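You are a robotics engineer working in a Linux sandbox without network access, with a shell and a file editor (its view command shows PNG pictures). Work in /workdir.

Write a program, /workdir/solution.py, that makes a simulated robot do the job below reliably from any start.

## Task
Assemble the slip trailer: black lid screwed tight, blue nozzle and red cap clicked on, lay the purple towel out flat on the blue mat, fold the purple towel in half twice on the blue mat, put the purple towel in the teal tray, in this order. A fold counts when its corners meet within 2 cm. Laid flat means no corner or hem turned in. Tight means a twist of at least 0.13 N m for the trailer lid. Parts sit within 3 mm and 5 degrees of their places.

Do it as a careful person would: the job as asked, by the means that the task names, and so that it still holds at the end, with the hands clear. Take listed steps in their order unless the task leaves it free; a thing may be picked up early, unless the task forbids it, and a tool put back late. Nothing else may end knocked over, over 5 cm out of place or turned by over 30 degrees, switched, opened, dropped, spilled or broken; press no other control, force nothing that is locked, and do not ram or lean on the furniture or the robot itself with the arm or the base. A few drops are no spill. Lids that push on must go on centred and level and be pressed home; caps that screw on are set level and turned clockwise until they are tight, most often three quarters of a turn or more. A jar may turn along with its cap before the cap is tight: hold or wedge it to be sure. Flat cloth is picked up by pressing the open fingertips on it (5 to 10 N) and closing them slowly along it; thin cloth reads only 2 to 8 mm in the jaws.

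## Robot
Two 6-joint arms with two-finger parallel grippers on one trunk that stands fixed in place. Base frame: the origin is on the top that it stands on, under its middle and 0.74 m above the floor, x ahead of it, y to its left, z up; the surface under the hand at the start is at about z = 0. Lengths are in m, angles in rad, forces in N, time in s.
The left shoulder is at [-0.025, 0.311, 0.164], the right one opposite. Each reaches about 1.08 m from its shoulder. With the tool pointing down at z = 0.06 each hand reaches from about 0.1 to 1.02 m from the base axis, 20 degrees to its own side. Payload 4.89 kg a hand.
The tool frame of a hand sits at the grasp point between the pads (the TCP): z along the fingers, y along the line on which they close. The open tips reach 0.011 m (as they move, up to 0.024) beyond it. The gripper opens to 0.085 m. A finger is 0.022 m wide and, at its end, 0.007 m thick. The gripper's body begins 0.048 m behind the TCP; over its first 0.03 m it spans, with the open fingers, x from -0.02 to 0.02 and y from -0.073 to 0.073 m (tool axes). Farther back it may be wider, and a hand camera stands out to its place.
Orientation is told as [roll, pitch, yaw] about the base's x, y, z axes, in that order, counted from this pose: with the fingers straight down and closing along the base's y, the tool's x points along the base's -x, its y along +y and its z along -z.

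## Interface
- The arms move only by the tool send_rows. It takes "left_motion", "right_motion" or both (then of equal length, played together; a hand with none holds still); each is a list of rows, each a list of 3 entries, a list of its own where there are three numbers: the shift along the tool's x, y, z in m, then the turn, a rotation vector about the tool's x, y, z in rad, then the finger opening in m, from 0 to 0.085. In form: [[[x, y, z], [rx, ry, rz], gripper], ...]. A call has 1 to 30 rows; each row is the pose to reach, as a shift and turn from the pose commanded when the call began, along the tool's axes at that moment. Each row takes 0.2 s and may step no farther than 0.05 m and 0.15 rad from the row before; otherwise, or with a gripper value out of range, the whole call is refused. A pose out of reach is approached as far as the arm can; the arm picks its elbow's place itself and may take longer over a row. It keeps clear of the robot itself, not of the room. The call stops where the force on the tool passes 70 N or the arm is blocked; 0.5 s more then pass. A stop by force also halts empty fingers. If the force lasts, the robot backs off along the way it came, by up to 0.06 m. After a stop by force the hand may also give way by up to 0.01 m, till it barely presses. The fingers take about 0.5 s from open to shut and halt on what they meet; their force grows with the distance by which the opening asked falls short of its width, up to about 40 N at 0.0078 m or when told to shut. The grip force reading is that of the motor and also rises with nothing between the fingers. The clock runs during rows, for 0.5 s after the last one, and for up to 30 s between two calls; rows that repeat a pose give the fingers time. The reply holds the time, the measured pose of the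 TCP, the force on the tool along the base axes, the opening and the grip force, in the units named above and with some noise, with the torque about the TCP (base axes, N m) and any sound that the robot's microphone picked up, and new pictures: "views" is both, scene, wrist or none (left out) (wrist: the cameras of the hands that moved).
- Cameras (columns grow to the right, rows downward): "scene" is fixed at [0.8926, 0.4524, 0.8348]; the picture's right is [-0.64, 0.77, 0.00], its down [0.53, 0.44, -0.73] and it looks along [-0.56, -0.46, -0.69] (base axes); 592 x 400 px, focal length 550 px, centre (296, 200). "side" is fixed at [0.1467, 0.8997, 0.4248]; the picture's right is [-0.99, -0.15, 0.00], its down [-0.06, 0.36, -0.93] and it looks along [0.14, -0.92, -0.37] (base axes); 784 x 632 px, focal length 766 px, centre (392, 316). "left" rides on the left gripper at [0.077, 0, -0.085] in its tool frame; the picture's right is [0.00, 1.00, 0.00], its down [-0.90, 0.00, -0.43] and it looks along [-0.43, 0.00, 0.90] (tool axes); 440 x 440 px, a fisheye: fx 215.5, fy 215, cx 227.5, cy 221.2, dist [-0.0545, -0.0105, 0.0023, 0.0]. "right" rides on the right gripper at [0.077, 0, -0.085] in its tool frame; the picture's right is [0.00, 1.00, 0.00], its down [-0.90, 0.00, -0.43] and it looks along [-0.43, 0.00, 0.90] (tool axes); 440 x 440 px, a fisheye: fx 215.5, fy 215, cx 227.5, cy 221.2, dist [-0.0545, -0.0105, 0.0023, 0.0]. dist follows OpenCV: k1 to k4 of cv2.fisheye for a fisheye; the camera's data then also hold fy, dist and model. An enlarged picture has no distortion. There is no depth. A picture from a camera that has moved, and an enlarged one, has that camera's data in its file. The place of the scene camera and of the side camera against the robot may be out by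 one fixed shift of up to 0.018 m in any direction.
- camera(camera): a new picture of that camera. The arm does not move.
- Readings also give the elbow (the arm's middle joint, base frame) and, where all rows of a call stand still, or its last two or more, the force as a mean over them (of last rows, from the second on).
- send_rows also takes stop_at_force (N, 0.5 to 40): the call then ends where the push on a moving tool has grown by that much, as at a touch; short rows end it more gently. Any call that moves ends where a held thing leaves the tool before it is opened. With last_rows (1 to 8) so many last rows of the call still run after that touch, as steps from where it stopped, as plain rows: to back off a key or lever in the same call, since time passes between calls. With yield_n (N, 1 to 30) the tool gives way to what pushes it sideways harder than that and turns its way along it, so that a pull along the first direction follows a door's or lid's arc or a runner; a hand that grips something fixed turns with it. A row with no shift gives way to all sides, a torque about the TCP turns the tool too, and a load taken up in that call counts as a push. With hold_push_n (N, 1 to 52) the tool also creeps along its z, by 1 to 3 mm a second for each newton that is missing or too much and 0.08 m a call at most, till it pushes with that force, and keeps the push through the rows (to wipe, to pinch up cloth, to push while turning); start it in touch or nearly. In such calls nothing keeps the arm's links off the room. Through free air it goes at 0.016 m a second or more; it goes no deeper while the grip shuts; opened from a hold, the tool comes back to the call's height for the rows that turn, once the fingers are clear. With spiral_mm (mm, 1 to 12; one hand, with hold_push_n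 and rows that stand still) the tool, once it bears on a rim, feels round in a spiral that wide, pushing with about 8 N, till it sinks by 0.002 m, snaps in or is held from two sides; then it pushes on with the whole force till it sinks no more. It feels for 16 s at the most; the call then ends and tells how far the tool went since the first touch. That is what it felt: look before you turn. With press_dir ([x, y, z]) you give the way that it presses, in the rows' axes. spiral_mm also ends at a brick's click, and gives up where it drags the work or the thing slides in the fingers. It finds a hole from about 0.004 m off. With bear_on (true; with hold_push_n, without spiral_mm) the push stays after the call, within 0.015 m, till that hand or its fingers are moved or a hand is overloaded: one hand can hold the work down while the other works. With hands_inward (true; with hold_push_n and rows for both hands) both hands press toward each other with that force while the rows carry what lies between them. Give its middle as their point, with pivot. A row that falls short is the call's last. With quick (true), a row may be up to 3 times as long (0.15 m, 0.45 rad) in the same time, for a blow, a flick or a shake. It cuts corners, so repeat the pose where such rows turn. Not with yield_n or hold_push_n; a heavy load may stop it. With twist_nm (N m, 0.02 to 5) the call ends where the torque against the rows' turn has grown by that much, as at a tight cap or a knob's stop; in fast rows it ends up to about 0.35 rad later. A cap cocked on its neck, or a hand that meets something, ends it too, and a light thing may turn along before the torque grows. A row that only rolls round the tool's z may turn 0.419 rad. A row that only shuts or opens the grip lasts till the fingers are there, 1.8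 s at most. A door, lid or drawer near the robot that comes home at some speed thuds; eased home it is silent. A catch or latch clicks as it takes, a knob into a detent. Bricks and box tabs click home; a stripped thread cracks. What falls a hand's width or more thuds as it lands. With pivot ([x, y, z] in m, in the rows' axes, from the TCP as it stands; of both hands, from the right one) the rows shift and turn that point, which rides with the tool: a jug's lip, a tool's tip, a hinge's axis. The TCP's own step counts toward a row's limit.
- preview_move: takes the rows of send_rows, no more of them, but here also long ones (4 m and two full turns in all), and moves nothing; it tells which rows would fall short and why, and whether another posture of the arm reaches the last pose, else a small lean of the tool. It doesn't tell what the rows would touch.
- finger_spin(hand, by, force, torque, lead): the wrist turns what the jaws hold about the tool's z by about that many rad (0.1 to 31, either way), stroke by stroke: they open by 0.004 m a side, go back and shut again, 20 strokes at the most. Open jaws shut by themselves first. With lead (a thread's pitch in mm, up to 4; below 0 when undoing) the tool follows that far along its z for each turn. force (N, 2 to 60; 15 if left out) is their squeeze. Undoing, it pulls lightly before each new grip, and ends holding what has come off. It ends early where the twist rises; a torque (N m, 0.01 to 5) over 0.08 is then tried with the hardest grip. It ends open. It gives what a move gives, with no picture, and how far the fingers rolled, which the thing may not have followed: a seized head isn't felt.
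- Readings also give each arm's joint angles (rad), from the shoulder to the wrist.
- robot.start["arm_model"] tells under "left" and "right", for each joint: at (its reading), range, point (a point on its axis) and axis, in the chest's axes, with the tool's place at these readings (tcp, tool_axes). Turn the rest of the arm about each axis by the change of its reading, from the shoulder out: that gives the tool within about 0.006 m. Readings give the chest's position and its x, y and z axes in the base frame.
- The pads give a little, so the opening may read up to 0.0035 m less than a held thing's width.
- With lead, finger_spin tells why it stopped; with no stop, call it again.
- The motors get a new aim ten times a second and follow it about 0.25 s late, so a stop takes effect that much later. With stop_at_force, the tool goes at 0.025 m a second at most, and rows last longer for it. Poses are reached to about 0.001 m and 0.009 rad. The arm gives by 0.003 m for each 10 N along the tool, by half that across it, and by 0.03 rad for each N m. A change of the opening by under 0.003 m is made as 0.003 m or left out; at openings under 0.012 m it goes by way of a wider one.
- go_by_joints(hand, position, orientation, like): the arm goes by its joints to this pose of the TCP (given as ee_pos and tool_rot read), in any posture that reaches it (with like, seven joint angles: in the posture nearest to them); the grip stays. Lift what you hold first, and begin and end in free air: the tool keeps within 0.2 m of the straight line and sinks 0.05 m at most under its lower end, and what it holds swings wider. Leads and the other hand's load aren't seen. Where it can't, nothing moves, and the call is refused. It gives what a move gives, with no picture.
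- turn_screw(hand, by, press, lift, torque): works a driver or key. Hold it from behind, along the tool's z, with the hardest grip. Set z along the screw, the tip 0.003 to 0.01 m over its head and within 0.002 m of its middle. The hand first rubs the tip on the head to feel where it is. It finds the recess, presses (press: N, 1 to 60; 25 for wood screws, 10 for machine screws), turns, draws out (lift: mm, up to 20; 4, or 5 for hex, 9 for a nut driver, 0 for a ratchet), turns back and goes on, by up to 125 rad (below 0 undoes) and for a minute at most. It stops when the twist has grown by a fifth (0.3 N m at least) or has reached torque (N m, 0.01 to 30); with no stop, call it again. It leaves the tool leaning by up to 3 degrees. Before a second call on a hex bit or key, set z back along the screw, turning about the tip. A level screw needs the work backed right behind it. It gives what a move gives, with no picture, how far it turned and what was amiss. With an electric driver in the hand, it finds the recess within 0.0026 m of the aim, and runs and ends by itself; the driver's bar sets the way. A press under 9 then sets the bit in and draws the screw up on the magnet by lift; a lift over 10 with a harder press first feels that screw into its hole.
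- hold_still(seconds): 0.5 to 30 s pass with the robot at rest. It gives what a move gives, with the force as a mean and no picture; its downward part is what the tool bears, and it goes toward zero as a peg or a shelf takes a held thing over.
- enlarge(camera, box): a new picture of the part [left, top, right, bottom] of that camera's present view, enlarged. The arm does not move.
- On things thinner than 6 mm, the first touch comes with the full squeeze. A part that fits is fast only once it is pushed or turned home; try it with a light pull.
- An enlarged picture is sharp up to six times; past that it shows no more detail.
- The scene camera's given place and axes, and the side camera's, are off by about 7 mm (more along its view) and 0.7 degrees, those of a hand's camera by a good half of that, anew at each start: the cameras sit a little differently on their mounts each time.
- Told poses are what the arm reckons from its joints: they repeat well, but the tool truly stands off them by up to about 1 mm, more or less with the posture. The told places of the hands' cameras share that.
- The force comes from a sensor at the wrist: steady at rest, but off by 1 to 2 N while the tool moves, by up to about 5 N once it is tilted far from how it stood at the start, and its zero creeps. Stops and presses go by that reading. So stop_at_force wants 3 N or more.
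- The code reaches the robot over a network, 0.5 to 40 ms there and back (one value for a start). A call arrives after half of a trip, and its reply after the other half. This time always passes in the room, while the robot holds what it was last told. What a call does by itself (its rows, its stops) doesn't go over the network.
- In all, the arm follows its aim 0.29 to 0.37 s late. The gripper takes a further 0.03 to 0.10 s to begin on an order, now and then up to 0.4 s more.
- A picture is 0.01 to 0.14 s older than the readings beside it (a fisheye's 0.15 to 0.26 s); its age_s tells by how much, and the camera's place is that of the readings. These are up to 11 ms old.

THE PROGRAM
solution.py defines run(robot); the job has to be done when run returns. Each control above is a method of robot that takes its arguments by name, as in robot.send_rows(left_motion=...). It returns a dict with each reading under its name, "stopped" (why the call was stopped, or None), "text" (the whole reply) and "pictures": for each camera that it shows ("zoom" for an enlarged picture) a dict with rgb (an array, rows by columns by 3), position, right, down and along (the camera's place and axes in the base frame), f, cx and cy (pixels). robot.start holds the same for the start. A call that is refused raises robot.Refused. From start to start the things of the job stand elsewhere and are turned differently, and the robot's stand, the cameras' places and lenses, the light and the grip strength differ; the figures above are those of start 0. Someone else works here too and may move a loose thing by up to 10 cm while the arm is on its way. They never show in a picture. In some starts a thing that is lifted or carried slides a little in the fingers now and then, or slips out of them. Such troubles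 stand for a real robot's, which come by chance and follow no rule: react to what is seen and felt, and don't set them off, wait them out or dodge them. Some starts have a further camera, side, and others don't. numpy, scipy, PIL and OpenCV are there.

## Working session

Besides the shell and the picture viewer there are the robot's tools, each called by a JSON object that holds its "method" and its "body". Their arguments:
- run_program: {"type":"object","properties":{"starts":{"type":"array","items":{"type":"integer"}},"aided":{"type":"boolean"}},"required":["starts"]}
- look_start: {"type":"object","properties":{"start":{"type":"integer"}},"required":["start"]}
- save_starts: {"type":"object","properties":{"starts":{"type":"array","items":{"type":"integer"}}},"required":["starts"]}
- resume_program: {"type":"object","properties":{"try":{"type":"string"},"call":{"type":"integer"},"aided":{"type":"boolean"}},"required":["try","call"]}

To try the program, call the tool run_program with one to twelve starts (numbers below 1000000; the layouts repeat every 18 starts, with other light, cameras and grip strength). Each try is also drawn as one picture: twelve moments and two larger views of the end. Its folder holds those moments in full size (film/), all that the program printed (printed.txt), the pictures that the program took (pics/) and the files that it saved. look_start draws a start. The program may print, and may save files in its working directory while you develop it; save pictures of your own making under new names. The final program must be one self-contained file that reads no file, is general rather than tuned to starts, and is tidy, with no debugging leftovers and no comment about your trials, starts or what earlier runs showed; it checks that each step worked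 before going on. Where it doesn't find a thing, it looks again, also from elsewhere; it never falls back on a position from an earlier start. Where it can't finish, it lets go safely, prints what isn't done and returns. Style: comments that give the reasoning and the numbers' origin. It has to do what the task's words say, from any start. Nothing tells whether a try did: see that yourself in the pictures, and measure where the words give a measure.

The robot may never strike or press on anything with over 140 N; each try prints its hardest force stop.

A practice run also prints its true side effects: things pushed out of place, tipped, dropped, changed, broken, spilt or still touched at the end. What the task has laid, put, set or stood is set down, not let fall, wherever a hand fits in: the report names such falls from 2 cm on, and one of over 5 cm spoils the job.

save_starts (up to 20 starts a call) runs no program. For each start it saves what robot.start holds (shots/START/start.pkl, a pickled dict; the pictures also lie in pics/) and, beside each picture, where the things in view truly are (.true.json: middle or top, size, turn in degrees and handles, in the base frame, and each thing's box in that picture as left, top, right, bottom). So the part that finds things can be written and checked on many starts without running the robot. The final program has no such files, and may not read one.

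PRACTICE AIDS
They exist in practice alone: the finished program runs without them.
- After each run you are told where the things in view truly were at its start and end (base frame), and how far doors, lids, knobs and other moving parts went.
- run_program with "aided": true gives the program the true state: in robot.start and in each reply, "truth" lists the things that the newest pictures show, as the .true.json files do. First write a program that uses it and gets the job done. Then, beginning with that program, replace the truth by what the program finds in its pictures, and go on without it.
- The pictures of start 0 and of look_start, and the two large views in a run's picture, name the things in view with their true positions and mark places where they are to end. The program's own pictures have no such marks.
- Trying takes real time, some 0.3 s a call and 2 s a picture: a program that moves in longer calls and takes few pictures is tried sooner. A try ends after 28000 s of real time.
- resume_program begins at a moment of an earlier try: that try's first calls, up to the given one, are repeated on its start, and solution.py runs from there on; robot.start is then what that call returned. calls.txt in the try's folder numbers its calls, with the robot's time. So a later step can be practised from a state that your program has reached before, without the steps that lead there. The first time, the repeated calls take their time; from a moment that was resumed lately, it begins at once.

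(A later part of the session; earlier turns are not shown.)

```bash
cd /workdir && cat fin/i_towel.py
```

```text
# ---------------------------------------------------------------------------------------------
# Laying the towel out, folding it, and putting it in the tray
# ---------------------------------------------------------------------------------------------

# In the second fold the outer layer goes round the inner one, which costs it some 27 mm of length:
# more than the 20 mm allowed. So the first fold sets the upper layer about 11 mm along the crease,
# by jaws turned a little off the middle line, and the lower and the upper corners share the loss.
FOLD_TWIST = 0.12
FOLD_INSET = 0.014  # half a finger's width and 3 mm: the pads are just within the hem
FOLD_ASIDE = {LEFT: 0.003, RIGHT: 0.0055}  # the towel is out of square; its crease lies this far left
FLAP = 0.0445  # of cloth, gathered in jaws opened to 56 mm; let go, it unrolls ahead of the tips
SCOOP_ROLL = 0.4  # the outer finger then reaches under all four layers
MAX_STAGGER = 0.022  # the 20 mm allowed, and what a picture of it may be off by

# The near and the left side of the folded towel. The bends take and add a few millimetres.
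FOLDED_ONCE = (TOWEL_LENGTH / 2 - 0.003, TOWEL_WIDTH)
ON_MAT = (TOWEL_LENGTH / 2 - 0.003, TOWEL_WIDTH / 2 + 0.002)
IN_TRAY = (TOWEL_WIDTH / 2 + 0.006, TOWEL_LENGTH / 2)


class Towel(Cloth):
    def put_away(self):
        self.put_in_tray(self.fold_second(self.fold_first(self.lay_out())))

    # -- laying it out --

    def find(self):
        """The towel's outline: on the mat, or else wherever a search turns it up."""
        with contextlib.suppress(Trouble):
            return self.look(LEFT, self.table.mat.centre, 0.4)
        self.park(LEFT)
        for view in self.table.search_views():
            with contextlib.suppress(Trouble):
                return self.outline(view)
        raise Trouble("the towel is nowhere to be seen")

    def fetch(self, point):
        """Bring the towel back to the mat: as it came if it is still folded, else by its middle."""
        table = self.table
        self.park(LEFT)
        heap = self.look(RIGHT, point, 0.3, layers=4)
        if heap.is_oblong(*IN_TRAY):
            length = self.lift_folded(np.roll(heap.corners, -1, axis=0))
            self.carry_folded(self.origin + vec(0.03, -0.1, 0), math.pi / 2)
            self.lay_folded(length, math.pi / 2)
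            return self.park(RIGHT)
        obstacles, options = table.obstacles(), []
        for share, rim, yaw in itertools.product((0, 0.35, 0.7), thinned(heap.points, 12), YAWS[::3]):
            pinch = ridge_at(heap.centre + share * (rim - heap.centre), yaw)
            room = table.room(pinch.pose(0.012), pinch.gap, obstacles)
            if room > 0:
                options.append((share + 0.05 * table.joint_travel(pinch.pose(0)) - 10 * min(room, 0.03), pinch))
        if not options:
            raise DeadEnd("the towel lies where the hand cannot get at it")
        self.pinch({RIGHT: best_first(options)[0]}, top=0.05)
        self.to_height([RIGHT], 0.53)
        self.swing(RIGHT, Pose(self.origin + vec(-0.03, -0.15, 0.53), down()))
        self.to_height([RIGHT], 0.37)
        self.lay([RIGHT], vec(0.03, 0.25, 0), 0.03, seconds=4, brush=0.5)
        self.release([RIGHT])
        self.park(RIGHT)

    def first_tip(self):
        """The tip to begin with: at the far left, where the left hand gets at it best. Of a folded
        towel it is the top layer's corner, and jaws opened to 28 mm gather that layer alone."""
        heap = self.find()
        if self.table.mat.outside(heap.centre) > -0.05:
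            self.fetch(heap.centre)
            heap = self.find()
        if abs(heap.sides - 2 * ON_MAT).max() < 0.03:
            _, near, far, _ = self.look(LEFT, heap.centre, 0.26, layers=4).corners
            ahead = unit(far - near)
            corner, back = self.stagger(LEFT, far, ahead, 4 * LAYER)
            return corner - back * ahead, unit(ahead + left_of(ahead)), 0.028
        offsets = heap.points - heap.centre
        folded = heap.area > 0.85 * np.prod(Rectangle.around(heap.points)[3:])
        return *heap.tip(norm(offsets) + 0.3 * offsets @ toward(0.5)), 0.028 if folded else 0.04

    def take_tip(self, hand, tip, pointing, gap=0.04):
        """Pinch the cloth a finger's width short of a tip. If that is curled or narrow and the
        fingers come up with less than a doubled layer (4 mm), they try again farther in."""
        depths, top = ((0.02, 0.028, 0.04), 0.04) if hand == LEFT else ((0.022, 0.035, 0.05), 0.015)
        for depth in depths:
            spot = tip - depth * pointing
            yaw = reachable_yaw(hand, spot, heading(pointing))
            with contextlib.suppress(Trouble):
                self.pinch({hand: ridge_at(spot, yaw, gap)}, top)
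                say('TRIED', hand, depth, gap, self.arms.gap(hand))
                if self.arms.gap(hand) > 0.003:
                    return
            self.release([hand])
            self.hover(hand, tip - 0.03 * pointing, 0.3, yaw)
            outline = self.outline(self.eyes.wide(hand), LAYER)
            tip, pointing = outline.tip(outline.points @ pointing - 0.5 * norm(outline.points - tip))
            say('RETIP', tip, pointing)
        raise Trouble(f"the {hand} hand gets no hold of the towel")

    def trail(self):
        """Let the towel hang from the left hand and draw it out over the mat. Return the tip that
        then trails behind, and where it points."""
        arms, origin = self.arms, self.origin
        high = origin + vec(-0.06, 0.03, 0.52)
        self.swing(LEFT, upright_at(LEFT, high, arm_joints(LEFT, arms.pose(LEFT))[5]))
        self.swing(LEFT, Pose(origin + vec(0, -0.15, 0.52), down(math.pi / 2)))
        self.to_height([LEFT], 0.47)
        start = arms.pose(LEFT)
        self.sweep({LEFT: lambda s: Pose(start.p + vec(0, 0.39 * s, -0.36 * s**1.2), start.R)}, 4)
        arms.travel(RIGHT, Pose(origin + vec(0, -0.16, 0.25), down(-math.pi / 2)), 0.04)
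        return self.outline(self.eyes.wide(RIGHT)).farthest_from(arms.pose(LEFT).p)

    def lay_diagonal(self):
        """Lay the towel down, folded along the diagonal between the hands, and free the right hand."""
        arms, origin = self.arms, self.origin
        self.carry({LEFT: Pose(origin + vec(0.17, 0.22, 0.3), down(math.pi / 2)),
                    RIGHT: Pose(origin + vec(0.17, -0.215, 0.3), down(-math.pi / 2))})
        self.to_height(HANDS, 0.235)
        self.to_height(HANDS, 0.035, -0.24 * X, seconds=3)
        self.release([RIGHT])
        arms.travel(RIGHT, Pose(origin + vec(0.05, -0.08, 0.25), down(-0.5)), 0.04)
        return self.eyes.wide(RIGHT)

    def take_peak(self, outline):
        """The right hand takes the corner that shares a long side with the left hand's."""
        held = flat(self.arms.pose(LEFT).p) + 0.02 * Y
        expected = held + TOWEL_LENGTH / DIAGONAL * vec(TOWEL_WIDTH, -TOWEL_LENGTH, 0)
        near = norm(outline.points - expected) < 0.08
        if not near.any():
            raise Trouble("the towel shows no third corner")
        peak, _ = outline.tip(np.where(near, outline.points @ toward(-0.2), -1))
        hem = unit(peak - held)
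        say('PEAK', peak, expected, norm(peak - held))
        # A ridge along the hem springs flat again when it is let go.
        spot = peak - 0.014 * hem - 0.006 * left_of(hem)
        self.pinch({RIGHT: Pinch(spot, left_of(hem), heading(hem), layers=1)})

    def take_long_side(self):
        """Get the two corners of a long side into the hands.

        Whatever point the towel hangs by, its lowest point is a corner. If that lies a whole
        diagonal away, less the cloth in the jaws and what the drape takes, the hand has a corner
        too. If not, it starts anew with the one found. Laid down by its diagonal, the towel shows
        its two other corners as peaks. It only falls open if it is lifted by the upper one; where
        that is the left one, the hand starts anew with it, which turns the two about."""
        tip = self.first_tip()
        for _ in range(6):
            say('TIP', tip)
            self.take_tip(LEFT, *tip)
            tip = self.trail()
            say('TRAIL', tip, norm(tip[0] - tips_of(self.arms.pose(LEFT))))
            if norm(tip[0] - tips_of(self.arms.pose(LEFT))) > DIAGONAL - 0.075:
                self.take_tip(RIGHT, *tip)
                view = self.lay_diagonal()
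                outline = self.outline(view, LAYER)
                say('HEM', upper_hem(view, outline)[1] - outline.centre[1])
                if upper_hem(view, outline)[1] > outline.centre[1] - 0.02:
                    return self.take_peak(outline)
                tip = outline.tip(outline.points @ toward(0.35))
            else:
                self.to_height([LEFT], 0.04, 0.03 * Y)
            self.release([LEFT])
            self.park(RIGHT)
        raise Trouble("no corner of the towel was found")

    def lay_out(self):
        self.table.heap = []  # no longer a thing to keep clear of
        self.park(RIGHT)
        self.take_long_side()
        middle = vec(self.table.mat.x - 0.125, self.origin[1] + 0.01, 0.34)
        self.carry({LEFT: Pose(middle + 0.176 * Y + 0.012 * X, down(math.pi / 4)),
                    RIGHT: Pose(middle - 0.176 * Y, down(-math.pi / 2))})
        self.to_height(HANDS, 0.29)
        self.lay(HANDS, 0.3 * X, 0.022, brush=0.45)
        self.release(HANDS)
        return self.check_flat()

    def spread(self, hand, point, pointing):
        """A hard pinch can leave a corner rolled up like a cone. Fingers that open on it undo that."""
        arms, across = self.arms, left_of(pointing)
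        above = Pinch(point + 0.012 * across, across, heading(pointing), 0.024).pose(0.03)
        arms.travel(hand, above, 0.024)
        arms.settle(hand, above, 0.001)
        arms.touch(hand, 0.04)
        arms.send({hand: [(arms.pose(hand), gap) for gap in (0.024, 0.024, *np.arange(0.03, 0.061, 0.006), 0.06)]},
                  hold_push_n=8)
        arms.shift([hand], 0.1 * UP, seconds=1.2)

    def check_flat(self):
        for depth in (0.022, 0.04, 0.03, 0.055, None):
            self.park(RIGHT)
            outline = self.look(LEFT, vec(self.table.mat.x + 0.06, self.origin[1], 0), 0.38)
            angles, tips = [], []
            for corner in outline.corners:
                view, near = self.corner_view(LEFT, corner, LAYER / 2)
                outward = unit(corner - outline.centre)
                tip, first, second = near.hems(near.points @ outward, 0.02)
                angles.append(math.degrees(math.acos(first @ second)))
                tips.append((flat(view.on_level(view.project(tip + LAYER / 2 * UP), 0.025)), -unit(first + second)))
            say('ANGLES', np.round(angles), outline.blunt)
            worst = int(np.argmin(angles))
            if angles[worst] > (72 if depth == 0.022 else 62) or depth is None:
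                break
            hand = LEFT if worst in (1, 2) else RIGHT
            self.park(LEFT if hand == RIGHT else RIGHT)
            tip, pointing = tips[worst]
            self.spread(hand, tip - depth * pointing, pointing)
        if min(angles) <= 62 or max(angles) > 115 or outline.area < 0.098:
            raise Trouble("the towel does not lie flat")
        return outline

    # -- folding --

    def fold_first(self, outline):
        """Lift the towel by both ends of its short middle line, so that it folds itself as it
        hangs, and lay it down again toward the right."""
        near, far = (outline.corners[k:k + 2].mean(axis=0) for k in (0, 2))
        along, mat = unit(far - near), self.table.mat
        spots = {LEFT: near + FOLD_INSET * along, RIGHT: far - FOLD_INSET * along}
        self.pinch({hand: ridge_at(spots[hand] + FOLD_ASIDE[hand] * Y, heading(along) + FOLD_TWIST, 0.048)
                    for hand in HANDS})
        HOOK('pinched')
        self.to_height(HANDS, 0.235)
        HOOK('hung')
        # Where both arms reach it at ease, and where it is on the mat after either fold.
        place = vec(mat.x - 0.033, np.clip(mat.y - 0.06, -0.03, 0.11), 0)
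        half = norm(spots[RIGHT] - spots[LEFT]) / 2 * X
        self.carry({RIGHT: Pose(place + vec(0, 0.16, 0.225) + half, down()),
                    LEFT: Pose(place + vec(0, 0.16, 0.225) - half, down())})
        self.lay(HANDS, -0.26 * Y, 0.011, roll=1.0)
        self.release(HANDS)
        self.park(RIGHT)
        return self.check_first_fold(self.look(LEFT, place + 0.03 * Y, 0.33, layers=2))

    def fold_second(self, outline):
        """Take both layers at the near end with both hands and turn them over onto the far end."""
        arms, (crease, corner, far, _) = self.arms, outline.corners
        ahead, hem = unit(far - corner), unit(crease - corner)
        self.hover(LEFT, corner + 0.04 * ahead, 0.26, -math.pi / 2)
        corner = self.corner_view(LEFT, corner, LAYER)[1].extent(corner, -ahead, left_of(ahead))
        far = self.corner_view(LEFT, far, LAYER)[1].extent(far, ahead, left_of(ahead))
        say('REACH', corner, far)
        ahead = unit(far - corner)
        across = -left_of(ahead)
        spots = {LEFT: corner + 0.025 * across, RIGHT: outline.corners[1] + 0.172 * hem}
        self.pinch({hand: Pinch(spots[hand] - 0.004 * ahead, -ahead, heading(side * across), 0.056, 0.12, 2)
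                    for hand, side in ((LEFT, 1), (RIGHT, -1))}, top=0.026)

        def turning(hand, start, s):
            foot = flat(tips_of(start))
            span = TOWEL_WIDTH - FLAP - (foot + spots[hand] - 2 * corner) @ ahead
            place = (foot + (ahead * span - 0.003 * across) * (1 - math.cos(math.pi * s)) / 2
                     + UP * (0.006 + 0.032 * s + 0.42 * span * math.sin(math.pi * s)))
            return with_tips_at(place, leaning(ahead, 1.02 * s) @ start.R)

        HOOK('gripped')
        say('FLIP', [(tips_of(arms.pose(hand)) - corner) @ ahead for hand in HANDS], ahead)
        self.sweep({hand: functools.partial(turning, hand, arms.pose(hand)) for hand in HANDS}, 6)
        HOOK('flipped')
        arms.send({hand: [(raised(arms.pose(hand), 0.006), 0.03)] * 2 for hand in HANDS})
        arms.shift(HANDS, 0.07 * ahead + 0.03 * UP, seconds=2)
        arms.shift(HANDS, 0.1 * UP)
        self.check_free(HANDS)
        self.park(RIGHT)
        return self.check_second_fold(self.look(LEFT, far + 0.06 * across - 0.04 * ahead, 0.26, layers=4))

    # -- into the tray --

    def find_tray(self):
        self.park(RIGHT)
        if not self.table.note_tray(self.eyes.wide(RIGHT)):
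            if not any(map(self.table.note_tray, self.table.search_views())):
                raise Trouble("the tray is nowhere to be seen")

    def lift_folded(self, corners):
        """Hang the folded towel by the side where its four hems lie, so that the layers cannot slide
        on each other. Return how far it hangs down."""
        arms, (_, near, far, crease) = self.arms, corners
        outward = left_of(unit(far - near))
        spot = far - V.get('cpos', 74) * 1e-3 * unit(far - near)
        scoop = Pinch(spot + 0.007 * outward, outward, heading(outward) - math.pi / 2, 0.072, SCOOP_ROLL, 4)
        self.pinch({RIGHT: scoop}, top=0.034)
        start = arms.pose(RIGHT)
        length = norm(far - crease) - (spot - tips_of(start)) @ outward
        self.sweep({RIGHT: lambda s: Pose(start.p - outward * (length - 0.03) * s
                                          + UP * (length + 0.02) * math.sin(s * math.pi / 2), start.R)}, 3)
        say('LIFTED', arms.gap(RIGHT), arms.reply['right_finger_force'])
        self.to_height([RIGHT], length + self.table.trailer_top + 0.06 + TIPS)
        return length

    def carry_folded(self, place, yaw):
        """Take the hanging towel, level, to where its lower end will land on `place`."""
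        start = self.arms.pose(RIGHT)
        goal = with_tips_at(place + tips_of(start)[2] * UP, leaning(toward(yaw), SCOOP_ROLL) @ down(yaw - math.pi / 2))
        self.swing(RIGHT, goal)

    def lay_folded(self, length, yaw):
        arms, axis = self.arms, toward(yaw)
        self.to_height([RIGHT], length + 0.04 + TIPS)
        self.lay([RIGHT], (length + 0.008) * axis, 0.04, seconds=4.4, brush=0.4)
        # The finger that lies on the towel stays where it is.
        pose, opening = arms.pose(RIGHT), leaning(axis, SCOOP_ROLL) @ axis
        arms.send({RIGHT: [(Pose(pose.p + opening * (gap - 0.02) / 2, pose.R), gap) for gap in (0.035, 0.05, 0.065, 0.08, 0.08)]})
        arms.shift([RIGHT], 0.12 * UP + 0.03 * axis)
        self.check_free([RIGHT])

    def put_in_tray(self, outline):
        table = self.table
        self.park(LEFT)
        self.find_tray()
        length = self.lift_folded(outline.corners)
        for last in (False, True):  # the tray may have been moved meanwhile
            axis = toward(table.tray.yaw)
            self.carry_folded(table.tray.corner(-1, 0) + 0.021 * axis + 0.005 * left_of(axis), table.tray.yaw)
            if not last:
                table.note_tray(self.eyes.wide(RIGHT))
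        self.lay_folded(length, table.tray.yaw)
        self.check_tray(self.look(RIGHT, table.tray.centre + 0.06 * axis, 0.3, layers=4))
        self.park(RIGHT)

    # -- the checks --

    def check_first_fold(self, outline):
        if not outline.is_oblong(*FOLDED_ONCE):
            raise Trouble("the corners of the first fold do not meet")
        return outline

    def check_second_fold(self, outline):
        _, near, far, _ = outline.corners
        if (not outline.is_oblong(*ON_MAT)
                or self.stagger(LEFT, far, unit(far - near), 4 * LAYER)[1] > MAX_STAGGER):
            raise Trouble("the corners of the second fold do not meet")
        return outline

    def check_tray(self, outline):
        _, _, left, right = outline.corners
        say('TRAYCHK', self.table.tray, self.table.tray.outside(outline.points).max(), outline.centre - self.table.tray.centre)
        if self.table.tray.outside(outline.points).max() > 0.004:
            raise Trouble("the towel does not lie within the tray")
        if (not outline.is_oblong(*IN_TRAY)
                or self.stagger(RIGHT, right, unit(right - left), 4 * LAYER + TRAY_FLOOR)[1] > MAX_STAGGER):
            raise Trouble("the towel has not kept its folds in the tray")
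```

```bash
cd /workdir && cat fin/h_cloth.py fin/y_survey.py
```

```text
# ---------------------------------------------------------------------------------------------
# Seeing and holding the towel
# ---------------------------------------------------------------------------------------------

TOWEL_LENGTH, TOWEL_WIDTH, LAYER = 0.395, 0.276, 0.006  # measured in pictures of it lying flat
DIAGONAL = math.hypot(TOWEL_LENGTH, TOWEL_WIDTH)
CLOTH_PUSH = 10  # N; with less the pads slide over a corner instead of gathering it
TIPS = fingertip(0.008)


class Outline:
    """The towel's outline, as points in order."""

    def __init__(self, points):
        self.points = flat(points)
        moments = cv2.moments(points[:, :2].astype(np.float32))
        self.area = moments["m00"]
        self.centre = vec(moments["m10"], moments["m01"], 0) / self.area

    def hems(self, score, length):
        """The point that scores highest, and the directions in which the outline leaves it."""
        tip = self.points[np.argmax(score)]
        ring = np.roll(self.points, -np.argmax(score), axis=0) - tip
        ring = ring[norm(ring) > length]
        return tip, unit(ring[0]), unit(ring[-1])

    def tip(self, score):
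        """The point that scores highest, and the direction in which the cloth points there."""
        tip, first, second = self.hems(score, 0.035)
        return tip, -unit(first + second)

    def farthest_from(self, point):
        return self.tip(norm(self.points - flat(point)))

    def extent(self, corner, *directions):
        """The corner of the box, with these axes, that just holds all layers at this corner."""
        distances = norm(self.points - corner)
        near = self.points[distances <= max(0.035, distances.min())]
        return sum(direction * (near @ direction).max() for direction in directions)

    def corners(self):
        """Near right, near left, far left, far right: where lines through the four sides meet."""
        box = Rectangle.around(self.points)
        ahead = toward((box.yaw + math.pi / 4) % (math.pi / 2) - math.pi / 4)
        lines = []
        for outward in (-left_of(ahead), -ahead, left_of(ahead), ahead):
            out, along = ((self.points - box.centre) @ axis for axis in (outward, left_of(outward)))
            side = self.points[(out > 0) & (abs(along) < 0.75 * along.max())]
            dx, dy, x, y = cv2.fitLine(side[:, :2].astype(np.float32) * 1000, cv2.DIST_HUBER, 0, 0.01, 0.001)[:, 0]
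            lines.append(np.cross(vec(x / 1000, y / 1000, 1), vec(dx, dy, 0)))
        crossing = np.cross(lines, np.roll(lines, -1, axis=0))
        return flat(crossing / crossing[:, 2:])

    @property
    def sides(self):
        """The lengths of the near, left, far and right side."""
        return norm(np.roll(self.corners, -1, axis=0) - self.corners)

    @property
    def blunt(self):
        """For each corner, how far the cloth stays short of it."""
        return norm(self.points - self.corners[:, None]).min(axis=1)

    def is_oblong(self, near, left):
        """Whether it has four good corners, and sides of these lengths give or take 16 mm."""
        return abs(self.sides - (near, left, near, left)).max() < 0.016 and self.blunt.max() < 0.02


def upper_hem(view, outline):
    """A point on the hem that runs across the towel, where it casts a thin shadow on the layer below."""
    light = np.log(view.rgb[..., 1].astype(np.float32) + 10)
    shadow = cv2.GaussianBlur(light, (0, 0), 3) - cv2.GaussianBlur(light, (0, 0), 1)
    within = ~grown(~is_towel(view), 7) & (norm(view.ground - outline.centre) < DIAGONAL / 2)
    return np.median(view.ground[within][np.argsort(shadow[within])[-60:]], axis=0)


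def tips_of(pose):
    return pose.p + TIPS * pose.R[:, 2]


def with_tips_at(point, R):
    return Pose(point - TIPS * R[:, 2], R)


class Pinch(namedtuple("Pinch", "outer outward yaw gap roll layers", defaults=(0.04, 0.0, 0))):
    """A way to take cloth. One fingertip comes down at `outer`, the other `gap` further inward; a
    `roll` lowers the outer one. With `layers`, the inner finger stays while the outer one sweeps
    that many hems up to it. Without, both gather a ridge midway."""

    def pose(self, height):
        R = leaning(self.outward, self.roll) @ down(self.yaw)
        middle = flat(self.outer) + self.gap / 2 * self.inward + height * UP
        return Pose(middle - fingertip(self.gap) * R[:, 2], R)

    @property
    def inward(self):
        return leaning(self.outward, self.roll) @ -self.outward

    def closing(self, pose):
        gaps = (self.gap, self.gap, *np.arange(self.gap - 0.007, 0.0119, -0.007), 0, 0)
        creep = self.inward / 2 if self.layers else 0 * X
        return [(Pose(pose.p + creep * (self.gap - max(gap, 0.004 * self.layers)), pose.R), gap)
                for gap in gaps]


def ridge_at(point, yaw, gap=0.04):
    """The pinch that raises a ridge at this point, running along `yaw`."""
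    across = left_of(toward(yaw))
    return Pinch(point + gap / 2 * across, across, yaw, gap)


class Cloth:
    """Both hands' work with the towel."""

    def __init__(self, table):
        self.table, self.arms, self.eyes = table, table.arms, table.eyes

    @property
    def origin(self):
        return self.table.towel_origin

    def outline(self, view, height=LAYER / 2):
        for pixels in patches(cleaned(is_towel(view), 1), 300):
            outline = Outline(view.on_level(pixels, height))
            if self.table.holds(outline.centre) and outline.area > 0.008:
                return outline
        raise Trouble("the towel is not to be seen")

    def park(self, *hands):
        for hand in hands:
            if norm(self.arms.pose(hand).p - PARKED[hand].p) > 0.01:
                self.arms.travel(hand, PARKED[hand], OPEN)

    def hover(self, hand, point, height, yaw=0.0):
        """Bring the hand's camera `height` straight above `point`."""
        R = down(yaw)
        self.arms.travel(hand, Pose(flat(point) + height * UP - R @ CAMERA_PLACE, R), OPEN)

    def look(self, hand, point, height, layers=1):
        self.hover(hand, point, height)
        return self.outline(self.eyes.wide(hand), LAYER * (layers - 0.5))

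    def corner_view(self, hand, corner, height):
        """An enlarged picture of a corner that lies this high, and the outline in it."""
        view = self.eyes.close(hand, flat(corner) + height * UP, 0.055)
        for pixels in patches(cleaned(is_towel(view), 2), 3000):
            return view, Outline(view.on_level(pixels, height))
        raise Trouble("a corner of the towel is not where it should be")

    def stagger(self, hand, corner, ahead, height):
        """The corner that is ahead and to the left, and how far the top layer's hem lies back from it.
        Seen from above, its rim is light and its shadow lies on the layer below."""
        self.hover(hand, corner - 0.008 * ahead, 0.2, heading(ahead) + (math.pi if hand == RIGHT else -math.pi / 2))
        view, outline = self.corner_view(hand, corner, height)
        corner = outline.extent(corner, ahead, left_of(ahead))
        back, inward = np.meshgrid(np.arange(-0.01, 0.05, 0.0005), np.arange(0.008, 0.022, 0.0005))
        pixels = view.project(corner + height * UP - back[..., None] * ahead - inward[..., None] * left_of(ahead))
        hem = int(np.median(sample(is_towel(view), pixels).argmax(axis=1)))
        green = cv2.GaussianBlur(view.rgb[..., 1].astype(np.float32), (0, 0), 1.5)
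        light = np.log(sample(green, pixels) + 10).mean(axis=0)[hem + 6:]
        rise = light[3:] - light[:-3]
        say('STAGGER', 0.0005 * (np.argmax(rise) + 7.5) + 0.0017, rise.max())
        # The rim is part of the layer: the corner lies 1.7 mm behind the step in brightness.
        return corner, 0.0005 * (np.argmax(rise) + 7.5) + 0.0017 if rise.max() > 0.03 else 0.0

    def pinch(self, pinches, top=0.015):
        """Take the cloth, whose upper side lies under `top`."""
        arms = self.arms
        for hand, pinch in pinches.items():
            arms.travel(hand, pinch.pose(0.08 + top), pinch.gap)
        arms.move({hand: pinch.pose(top) for hand, pinch in pinches.items()}, seconds=1.2)
        for hand, pinch in pinches.items():
            arms.settle(hand, pinch.pose(top), 0.001)
            arms.touch(hand, top + 0.01)
        for group in [pinches] if all(pinch.layers for pinch in pinches.values()) else pinches:
            hands = group if group is pinches else [group]
            closing = {hand: pinches[hand].closing(arms.pose(hand)) for hand in hands}
            if arms.send(closing, hold_push_n=CLOTH_PUSH):
                arms.grip(hands, 0, 0)  # a stop halts the fingers
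        say('PINCH', [(arms.gap(hand), arms.reply[hand + '_finger_force']) for hand in pinches])
        self.check(pinches)

    def holds(self, hand):
        """Shut on nothing, the fingers read under 1 mm; on a doubled layer they read 4 mm."""
        return self.arms.gap(hand) > 0.002 and self.arms.reply[hand + "_finger_force"] > 1

    def check(self, hands):
        for hand in hands:
            if not self.holds(hand):
                raise Trouble(f"the {hand} hand has no hold of the towel")

    def check_free(self, hands):
        """Cloth can cling to an open pad. Then the fingers do not shut, high over the table."""
        arms = self.arms
        arms.grip(hands, 0)
        if any(map(self.holds, hands)):
            arms.grip(hands, OPEN)
            arms.shift(hands, 0.15 * UP)
            arms.grip(hands, 0)
        for hand in filter(self.holds, hands):
            self.to_height([hand], 0.08)
            arms.grip(HANDS, OPEN)
            raise DeadEnd(f"the towel clings to the {hand} hand")

    def sweep(self, ways, seconds):
        self.arms.follow(ways, seconds=seconds)
        self.check(ways)

    def carry(self, goals, seconds=1.2):
        """At 0.13 m and 0.45 rad a second on average, which hardly sets the towel swinging."""
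        starts = {hand: self.arms.pose(hand) for hand in goals}
        for hand, goal in goals.items():
            seconds = max(seconds, norm(goal.p - starts[hand].p) / 0.13,
                          norm(turn_between(starts[hand].R, goal.R)) / 0.45)
        self.sweep({hand: between(starts[hand], goal) for hand, goal in goals.items()}, seconds)

    def swing(self, hand, goal):
        """As carry(), but for one hand, and the way round that the wrist's joints allow."""
        way = round_the_base(hand, self.arms.pose(hand), goal)
        steps = list(itertools.pairwise(map(way, np.linspace(0, 1, 9))))
        self.sweep({hand: way}, max(1.2, sum(norm(b.p - a.p) for a, b in steps) / 0.13,
                                    sum(norm(turn_between(a.R, b.R)) for a, b in steps) / 0.45))

    def to_height(self, hands, height, offset=np.zeros(3), seconds=1.2):
        poses = {hand: self.arms.pose(hand) for hand in hands}
        self.carry({hand: Pose(flat(pose.p) + offset + height * UP, pose.R)
                    for hand, pose in poses.items()}, seconds)

    def lay(self, hands, run, height, roll=0.0, seconds=5.6, brush=0.3):
        """Lay the hanging cloth down behind the hands as they move by `run` and sink to `height`.

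        They sink late, so that the free end brushes the table and trails instead of tucking under.
        A `roll` bends the held end the other way while the free end lands: two layers that bend
        only one way slide 10 mm along each other."""
        starts = {hand: self.arms.pose(hand) for hand in hands}

        def leaned(hand, offset, share):
            R = leaning(unit(run), share * roll) @ starts[hand].R
            return with_tips_at(tips_of(starts[hand]) + offset, R)

        def laying(hand, s):
            sunk = min(1.0, s / 0.9)
            drop = (tips_of(starts[hand])[2] - height) * (brush * sunk + (1 - brush) * sunk**2.2)
            return leaned(hand, s * run - drop * UP, 1 - smooth((s - 0.54) / 0.46))

        if roll:
            self.sweep({hand: functools.partial(leaned, hand, 0) for hand in hands}, roll / 0.4)
            say('GAPS', [self.arms.gap(hand) for hand in hands])
        self.sweep({hand: functools.partial(laying, hand) for hand in hands}, seconds)

    def release(self, hands):
        self.arms.grip(hands, 0.04, 0.04)
        self.arms.shift(hands, 0.15 * UP)
        self.check_free(hands)

    def let_go(self):
        """After a mishap: put down what the hands still hold, and take them clear."""
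        arms, mat = self.arms, self.table.mat
        arms.wait()
        holding = list(filter(self.holds, HANDS))
        for hand in HANDS:
            if hand not in holding:
                with contextlib.suppress(Trouble):
                    arms.grip([hand], 0.04, 0.04)
                    self.park(hand)
        with contextlib.suppress(Trouble):
            for hand in holding:
                pose = arms.pose(hand)
                if mat.outside(pose.p) > 0 and pose.p[2] > 0.2:
                    self.swing(hand, Pose(self.origin + vec(0, -0.1, pose.p[2]), down()))
        if holding:
            with contextlib.suppress(Trouble):
                self.to_height(holding, 0.06)
            with contextlib.suppress(Trouble):
                self.release(holding)
        for hand in 2 * HANDS:  # one arm may have to wait till the other is out of its way
            with contextlib.suppress(Trouble):
                self.park(hand)

def survey(table):
    """Find the mat, calibrate both cameras on its edges, and note what stands where."""
    arms, eyes = table.arms, table.eyes
    arms.travel(RIGHT, PARKED[RIGHT], OPEN)
    views = [table.find_mat(LEFT)]
    for along, across, height, yaw in ((0.4, -0.4, 0.25, 1.5), (0.1, 0.3, 0.15, 1.5), (0.5, -0.3, 0.17, -1.5)):
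        arms.travel(LEFT, Pose(table.mat.corner(along, across) + height * UP, down(yaw)), height=0.15)
        views.append(eyes.wide(LEFT))
    table.calibrate(LEFT, views)
    overview = View(views[0].picture, eyes.mount[LEFT])
    table.note_heap(overview)
    arms.travel(LEFT, PARKED[LEFT])

    # The right hand does the fine work, so it also sees one corner from close by, from three sides.
    corner = table.mat.corner(1, -1)
    ahead = heading(corner - SHOULDER)
    views = []
    for yaw in (ahead + 2.0, ahead, ahead - 2.0):
        arms.travel(RIGHT, Pose(corner + 0.06 * toward(yaw) + 0.15 * UP, down(yaw)), height=0.15)
        views += [eyes.wide(RIGHT), eyes.close(RIGHT, corner, 0.08, wait=False)]
    high = list(itertools.islice(table.search_views(), 1))
    table.calibrate(RIGHT, views + high)
    for view in (overview, View(high[0].picture, eyes.mount[RIGHT])):
        table.note_tray(view)
        for shape in (BOTTLE, LID, NOZZLE, CAP):
            for place in table.sightings(view, shape)[:1]:
                table.parts[shape] = shape.standing(*place[:2])


def persist(step, recover, tries):
    """Do a step. After a mishap, get the hands clear and begin it anew; pass the last one on."""
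    for tries_left in reversed(range(tries)):
        try:
            return step()
        except DeadEnd:
            raise
        except Exception as mishap:  # a refused call or a senseless picture counts as one too
            print(f"Mishap: {mishap}.")
            say('TROUBLE', mishap, '' if isinstance(mishap, Trouble) else traceback.format_exc()[-600:])
            with contextlib.suppress(Trouble):
                recover()
            if not tries_left:
                raise


def run(robot):
    arms = Arms(robot)
    table = Table(arms, Eyes(arms))
    assembly, towel = Assembly(table), Towel(table)

    steps = [("find the things", lambda: survey(table), arms.wait, 3),
             ("screw the lid on", lambda: assembly.add(LID), assembly.free_hand, 6),
             ("click the nozzle on", lambda: assembly.add(NOZZLE), assembly.free_hand, 6),
             ("click the cap on", lambda: assembly.add(CAP), assembly.free_hand, 6),
             ("make room for the towel", assembly.make_room, assembly.free_hand, 3),
             ("lay the towel out, fold it twice and put it in the tray", towel.put_away, towel.let_go, 8)]
    for done, (_, *step) in enumerate(steps):
        try:
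            persist(*step)
        except Exception as reason:
            print(f"Not done ({reason}):", "; ".join(name for name, *_ in steps[done:]))
            return
    print("Done.")
```

```bash
cd /workdir; cat an_redo.py; python3 an_redo.py 084; ls runs | tail -15
```

```text
import re,sys
from an_cyc import *
for R in rows(*sys.argv[1:]):
    L=R['log']; ev=[]
    for l in L.split('\n'):
        w=l.split()
        if l.startswith('TRIED'): ev.append('%s(%d,%d)%d'%(w[1][0],round(1e3*float(w[2])),round(1e3*float(w[3])),round(1e4*float(w[4]))))
        if l.startswith('HEM'): ev.append('H%d'%round(1e3*float(w[-1])))
        if l.startswith('TRAIL'): ev.append('>%d'%round(1e3*float(w[-1])))
    print('%d.%d'%(R['start'],R['cycle']),' '.join(ev),'FLAT' if 'flat' in R else '',' '.join('%s=%.0f'%(t,R[t+'x']) for t in('f2','tray') if t in R),R.get('err','')[:60])
158.0 l(20,40)40 >427 r(22,40)43 H136 FLAT f2=16 f2@154 forced f2
158.1 l(20,28)77 >447 r(22,40)65 H-33 l(20,40)47   flat@211 a move ended early (stopped in row 5 (left hand): t
158.2 l(20,40)43 >452 r(22,40)40 H-44 l(20,40)47   flat@258 a move ended early (stopped in row 7 (left hand): t
158.3 l(20,40)43 >428 r(22,40)40 H117 FLAT f2=56 f2@372 the corners of the second fold do not meet
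160.0 l(20,40)40 >457 r(22,40)44 H132 FLAT  f1@96 forced hung
160.1 l(20,40)67 >312 l(20,40)57 >446 r(22,40)48 H139 FLAT f2=16 tray=21 
161.0 l(20,40)40 >452 r(22,40)35 H136 FLAT f2=18 f2@155 forced f2
161.1 l(20,28)45 >442 r(22,40)40 H113 FLAT f2=17 tray=20 
162.0 l(20,40)43 >435 r(22,40)43 H144 FLAT  f1@109 forced f1
162.1 l(20,28)43 >432 r(22,40)43 H129 FLAT f2=15 tray=17 
163.0 l(20,40)44 >456 r(22,40)40 H136 FLAT  f1@98 forced hung
163.1 l(20,28)61 >304 l(20,40)32 >449 r(22,40)44 H-34 l(20,40)40 >300 l(20,40)61 >358 l(20,40)36 >409 r(22,40)101 H-116 l(20,40)40 >379   flat@248 no corner of the towel was found
163.2 l(20,40)40 >397 l(20,40)36 >446 r(22,40)63 H41 FLAT f2=16 tray=18 
164.0 l(20,40)36 >462 r(22,40)40 H129 FLAT  f1@97 forced hung
164.1 l(20,28)40 >289 l(20,40)84 >348 l(20,40)61 >385 l(20,40)44 >432 r(22,40)40 H-104 l(28,40)21 l(40,40)36 >419 r(22,40)21 r(50,40)36   flat@268 a move ended early (stopped in row 15 (right hand):
164.2 l(20,40)32 >437 r(22,40)44 H118 FLAT f2=32 tray=26 
165.0 l(20,40)45 >448 r(22,40)40 H133 FLAT  f1@109 forced f1
165.1 l(20,28)47 >450 r(22,40)40 H136 FLAT f2=19 tray=21 
166.0 l(20,40)40 >463 r(22,40)76 H152 FLAT f2=16 f2@137 forced f2
166.1 l(20,28)40 >428 r(22,40)88   flat@176 a move ended early (stopped in row 4 (right hand): 
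166.2 l(20,40)67 >393 l(28,40)48 >424 r(22,40)67 H4   flat@322 the towel does not lie flat
166.3 l(20,40)88 >431 r(22,40)53 H157   flat@379 the towel does not lie flat
167.0 l(20,40)40 >456 r(22,40)40 H142 FLAT  f1@110 forced f1
167.1 l(20,28)40 >441 r(22,40)56 H124 FLAT f2=17 tray=20 
169.0 l(20,40)40 >457 r(22,40)40 H140 FLAT  f1@97 forced hung
169.1 l(20,28)60 >298 l(20,40)44 >454 r(22,40)72 H104 FLAT f2=19 tray=19 
171.0 l(20,40)37 >460 r(22,40)37 H144 FLAT  f1@96 forced hung
171.1 l(20,40)56 >295 l(20,40)47 >430 r(22,40)28 r(35,40)40 H-177 l(20,40)40 >456 r(22,40)40 H140   flat@290 the towel does not lie flat
171.2 l(20,28)56 >447 r(22,40)40 H131   flat@416 the towel does not lie flat
171.3 l(20,28)59 >448 r(22,40)40 H109 FLAT f2=17 tray=17 
172.0 l(20,40)35 >460 r(22,40)35 H139 FLAT  f1@132 forced hung
172.1 l(28,28)35 >266 l(20,40)48 >396 l(20,40)35 >437 r(22,40)45 H32   flat@314 the towel does not lie flat
172.2 l(20,40)45 >442 r(22,40)48 H104 FLAT f2=17 tray=18 
083_start155
083_start156
083_start157
084_start158
084_start160
084_start161
084_start162
084_start163
084_start164
084_start165
084_start166
084_start167
084_start169
084_start171
084_start172
```

```bash
cd /workdir && grep -n -i "stop" runs/084_start167/log.txt | cut -c1-260 | head -20; ls runs/084_start167; cat runs/084_start167/printed.txt | tail; cat lg.sh
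```

```text
34:40 l t 68.8 [0.3596, 0.1026, 0.0263] [0.002, 0.004, 0.18] F [-0.5, 0.6, 3.6] T [-0.06, 0.01, 0.0] gap 0.0403 0.2 {'stop_at_force': 3.0}
35:    >> ["stopped in row 12 (left hand): the force on the tool changed by as much as was asked; the commanded pose now lies on the row's line, as far along as the tool got"]
50:52 r t 98.0 [0.4229, -0.1072, 0.0262] [-0.002, -0.002, -1.685] F [0.4, 0.0, 2.5] T [-0.01, 0.07, 0.01] gap 0.04 0.5 {'stop_at_force': 3.0}
51:    >> ["stopped in row 6 (right hand): the force on the tool changed by as much as was asked; the commanded pose now lies on the row's line, as far along as the tool got"]
53:    >> ['stops so far: 1, the hardest at 70 N', 'stopped in row 7 (right hand): the force on the tool passed its limit at 70 N (the readings are from after the stop); the commanded pose is now the measured one']
55:    >> ['stops so far: 1, the hardest at 70 N']
61:    >> ['stops so far: 1, the hardest at 70 N']
64:    >> ['stops so far: 1, the hardest at 70 N']
67:    >> ['stops so far: 1, the hardest at 70 N']
69:    >> ['stops so far: 1, the hardest at 70 N']
71:    >> ['stops so far: 1, the hardest at 70 N']
73:    >> ['stops so far: 1, the hardest at 70 N']
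75:    >> ['stops so far: 1, the hardest at 70 N']
77:    >> ['stops so far: 1, the hardest at 70 N']
78:    >> ['stops so far: 1, the hardest at 70 N']
83:    >> ['stops so far: 1, the hardest at 70 N']
85:    >> ['stops so far: 1, the hardest at 70 N']
87:    >> ['stops so far: 1, the hardest at 70 N']
88:68 r t 126.4 [0.5104, -0.0092, 0.0264] [-0.002, 0.002, -0.993] F [0.5, 0.0, 2.6] T [-0.05, 0.15, 0.01] gap 0.04 0.9 {'stop_at_force': 3.0}
89:    >> ['stops so far: 1, the hardest at 70 N', "stopped in row 6 (right hand): the force on the tool changed by as much as was asked; the commanded pose now lies on the row's line, as far along as the tool got"]
calls.txt
d
film
film.png
log.txt
pics
printed.txt
res.txt
solution.py
Mishap: forced f1.
Done.
#!/bin/bash
# lg.sh RUN FROM TO : compact log lines for calls FROM..TO
awk -v a=$2 -v b=$3 '{ if ($1 ~ /^[0-9]+$/) n=$1; if (n>=a && n<=b && $2!="preview") print }' /workdir/runs/$1/log.txt | sed -e 's/; the commanded pose.*//' -e 's/stopped in row/row/' -e 's/(right hand): //' -e "s/'//g" -e 's/, /,/g' -e 's/0\./\./g' | cut -c1-${4:-190}
```

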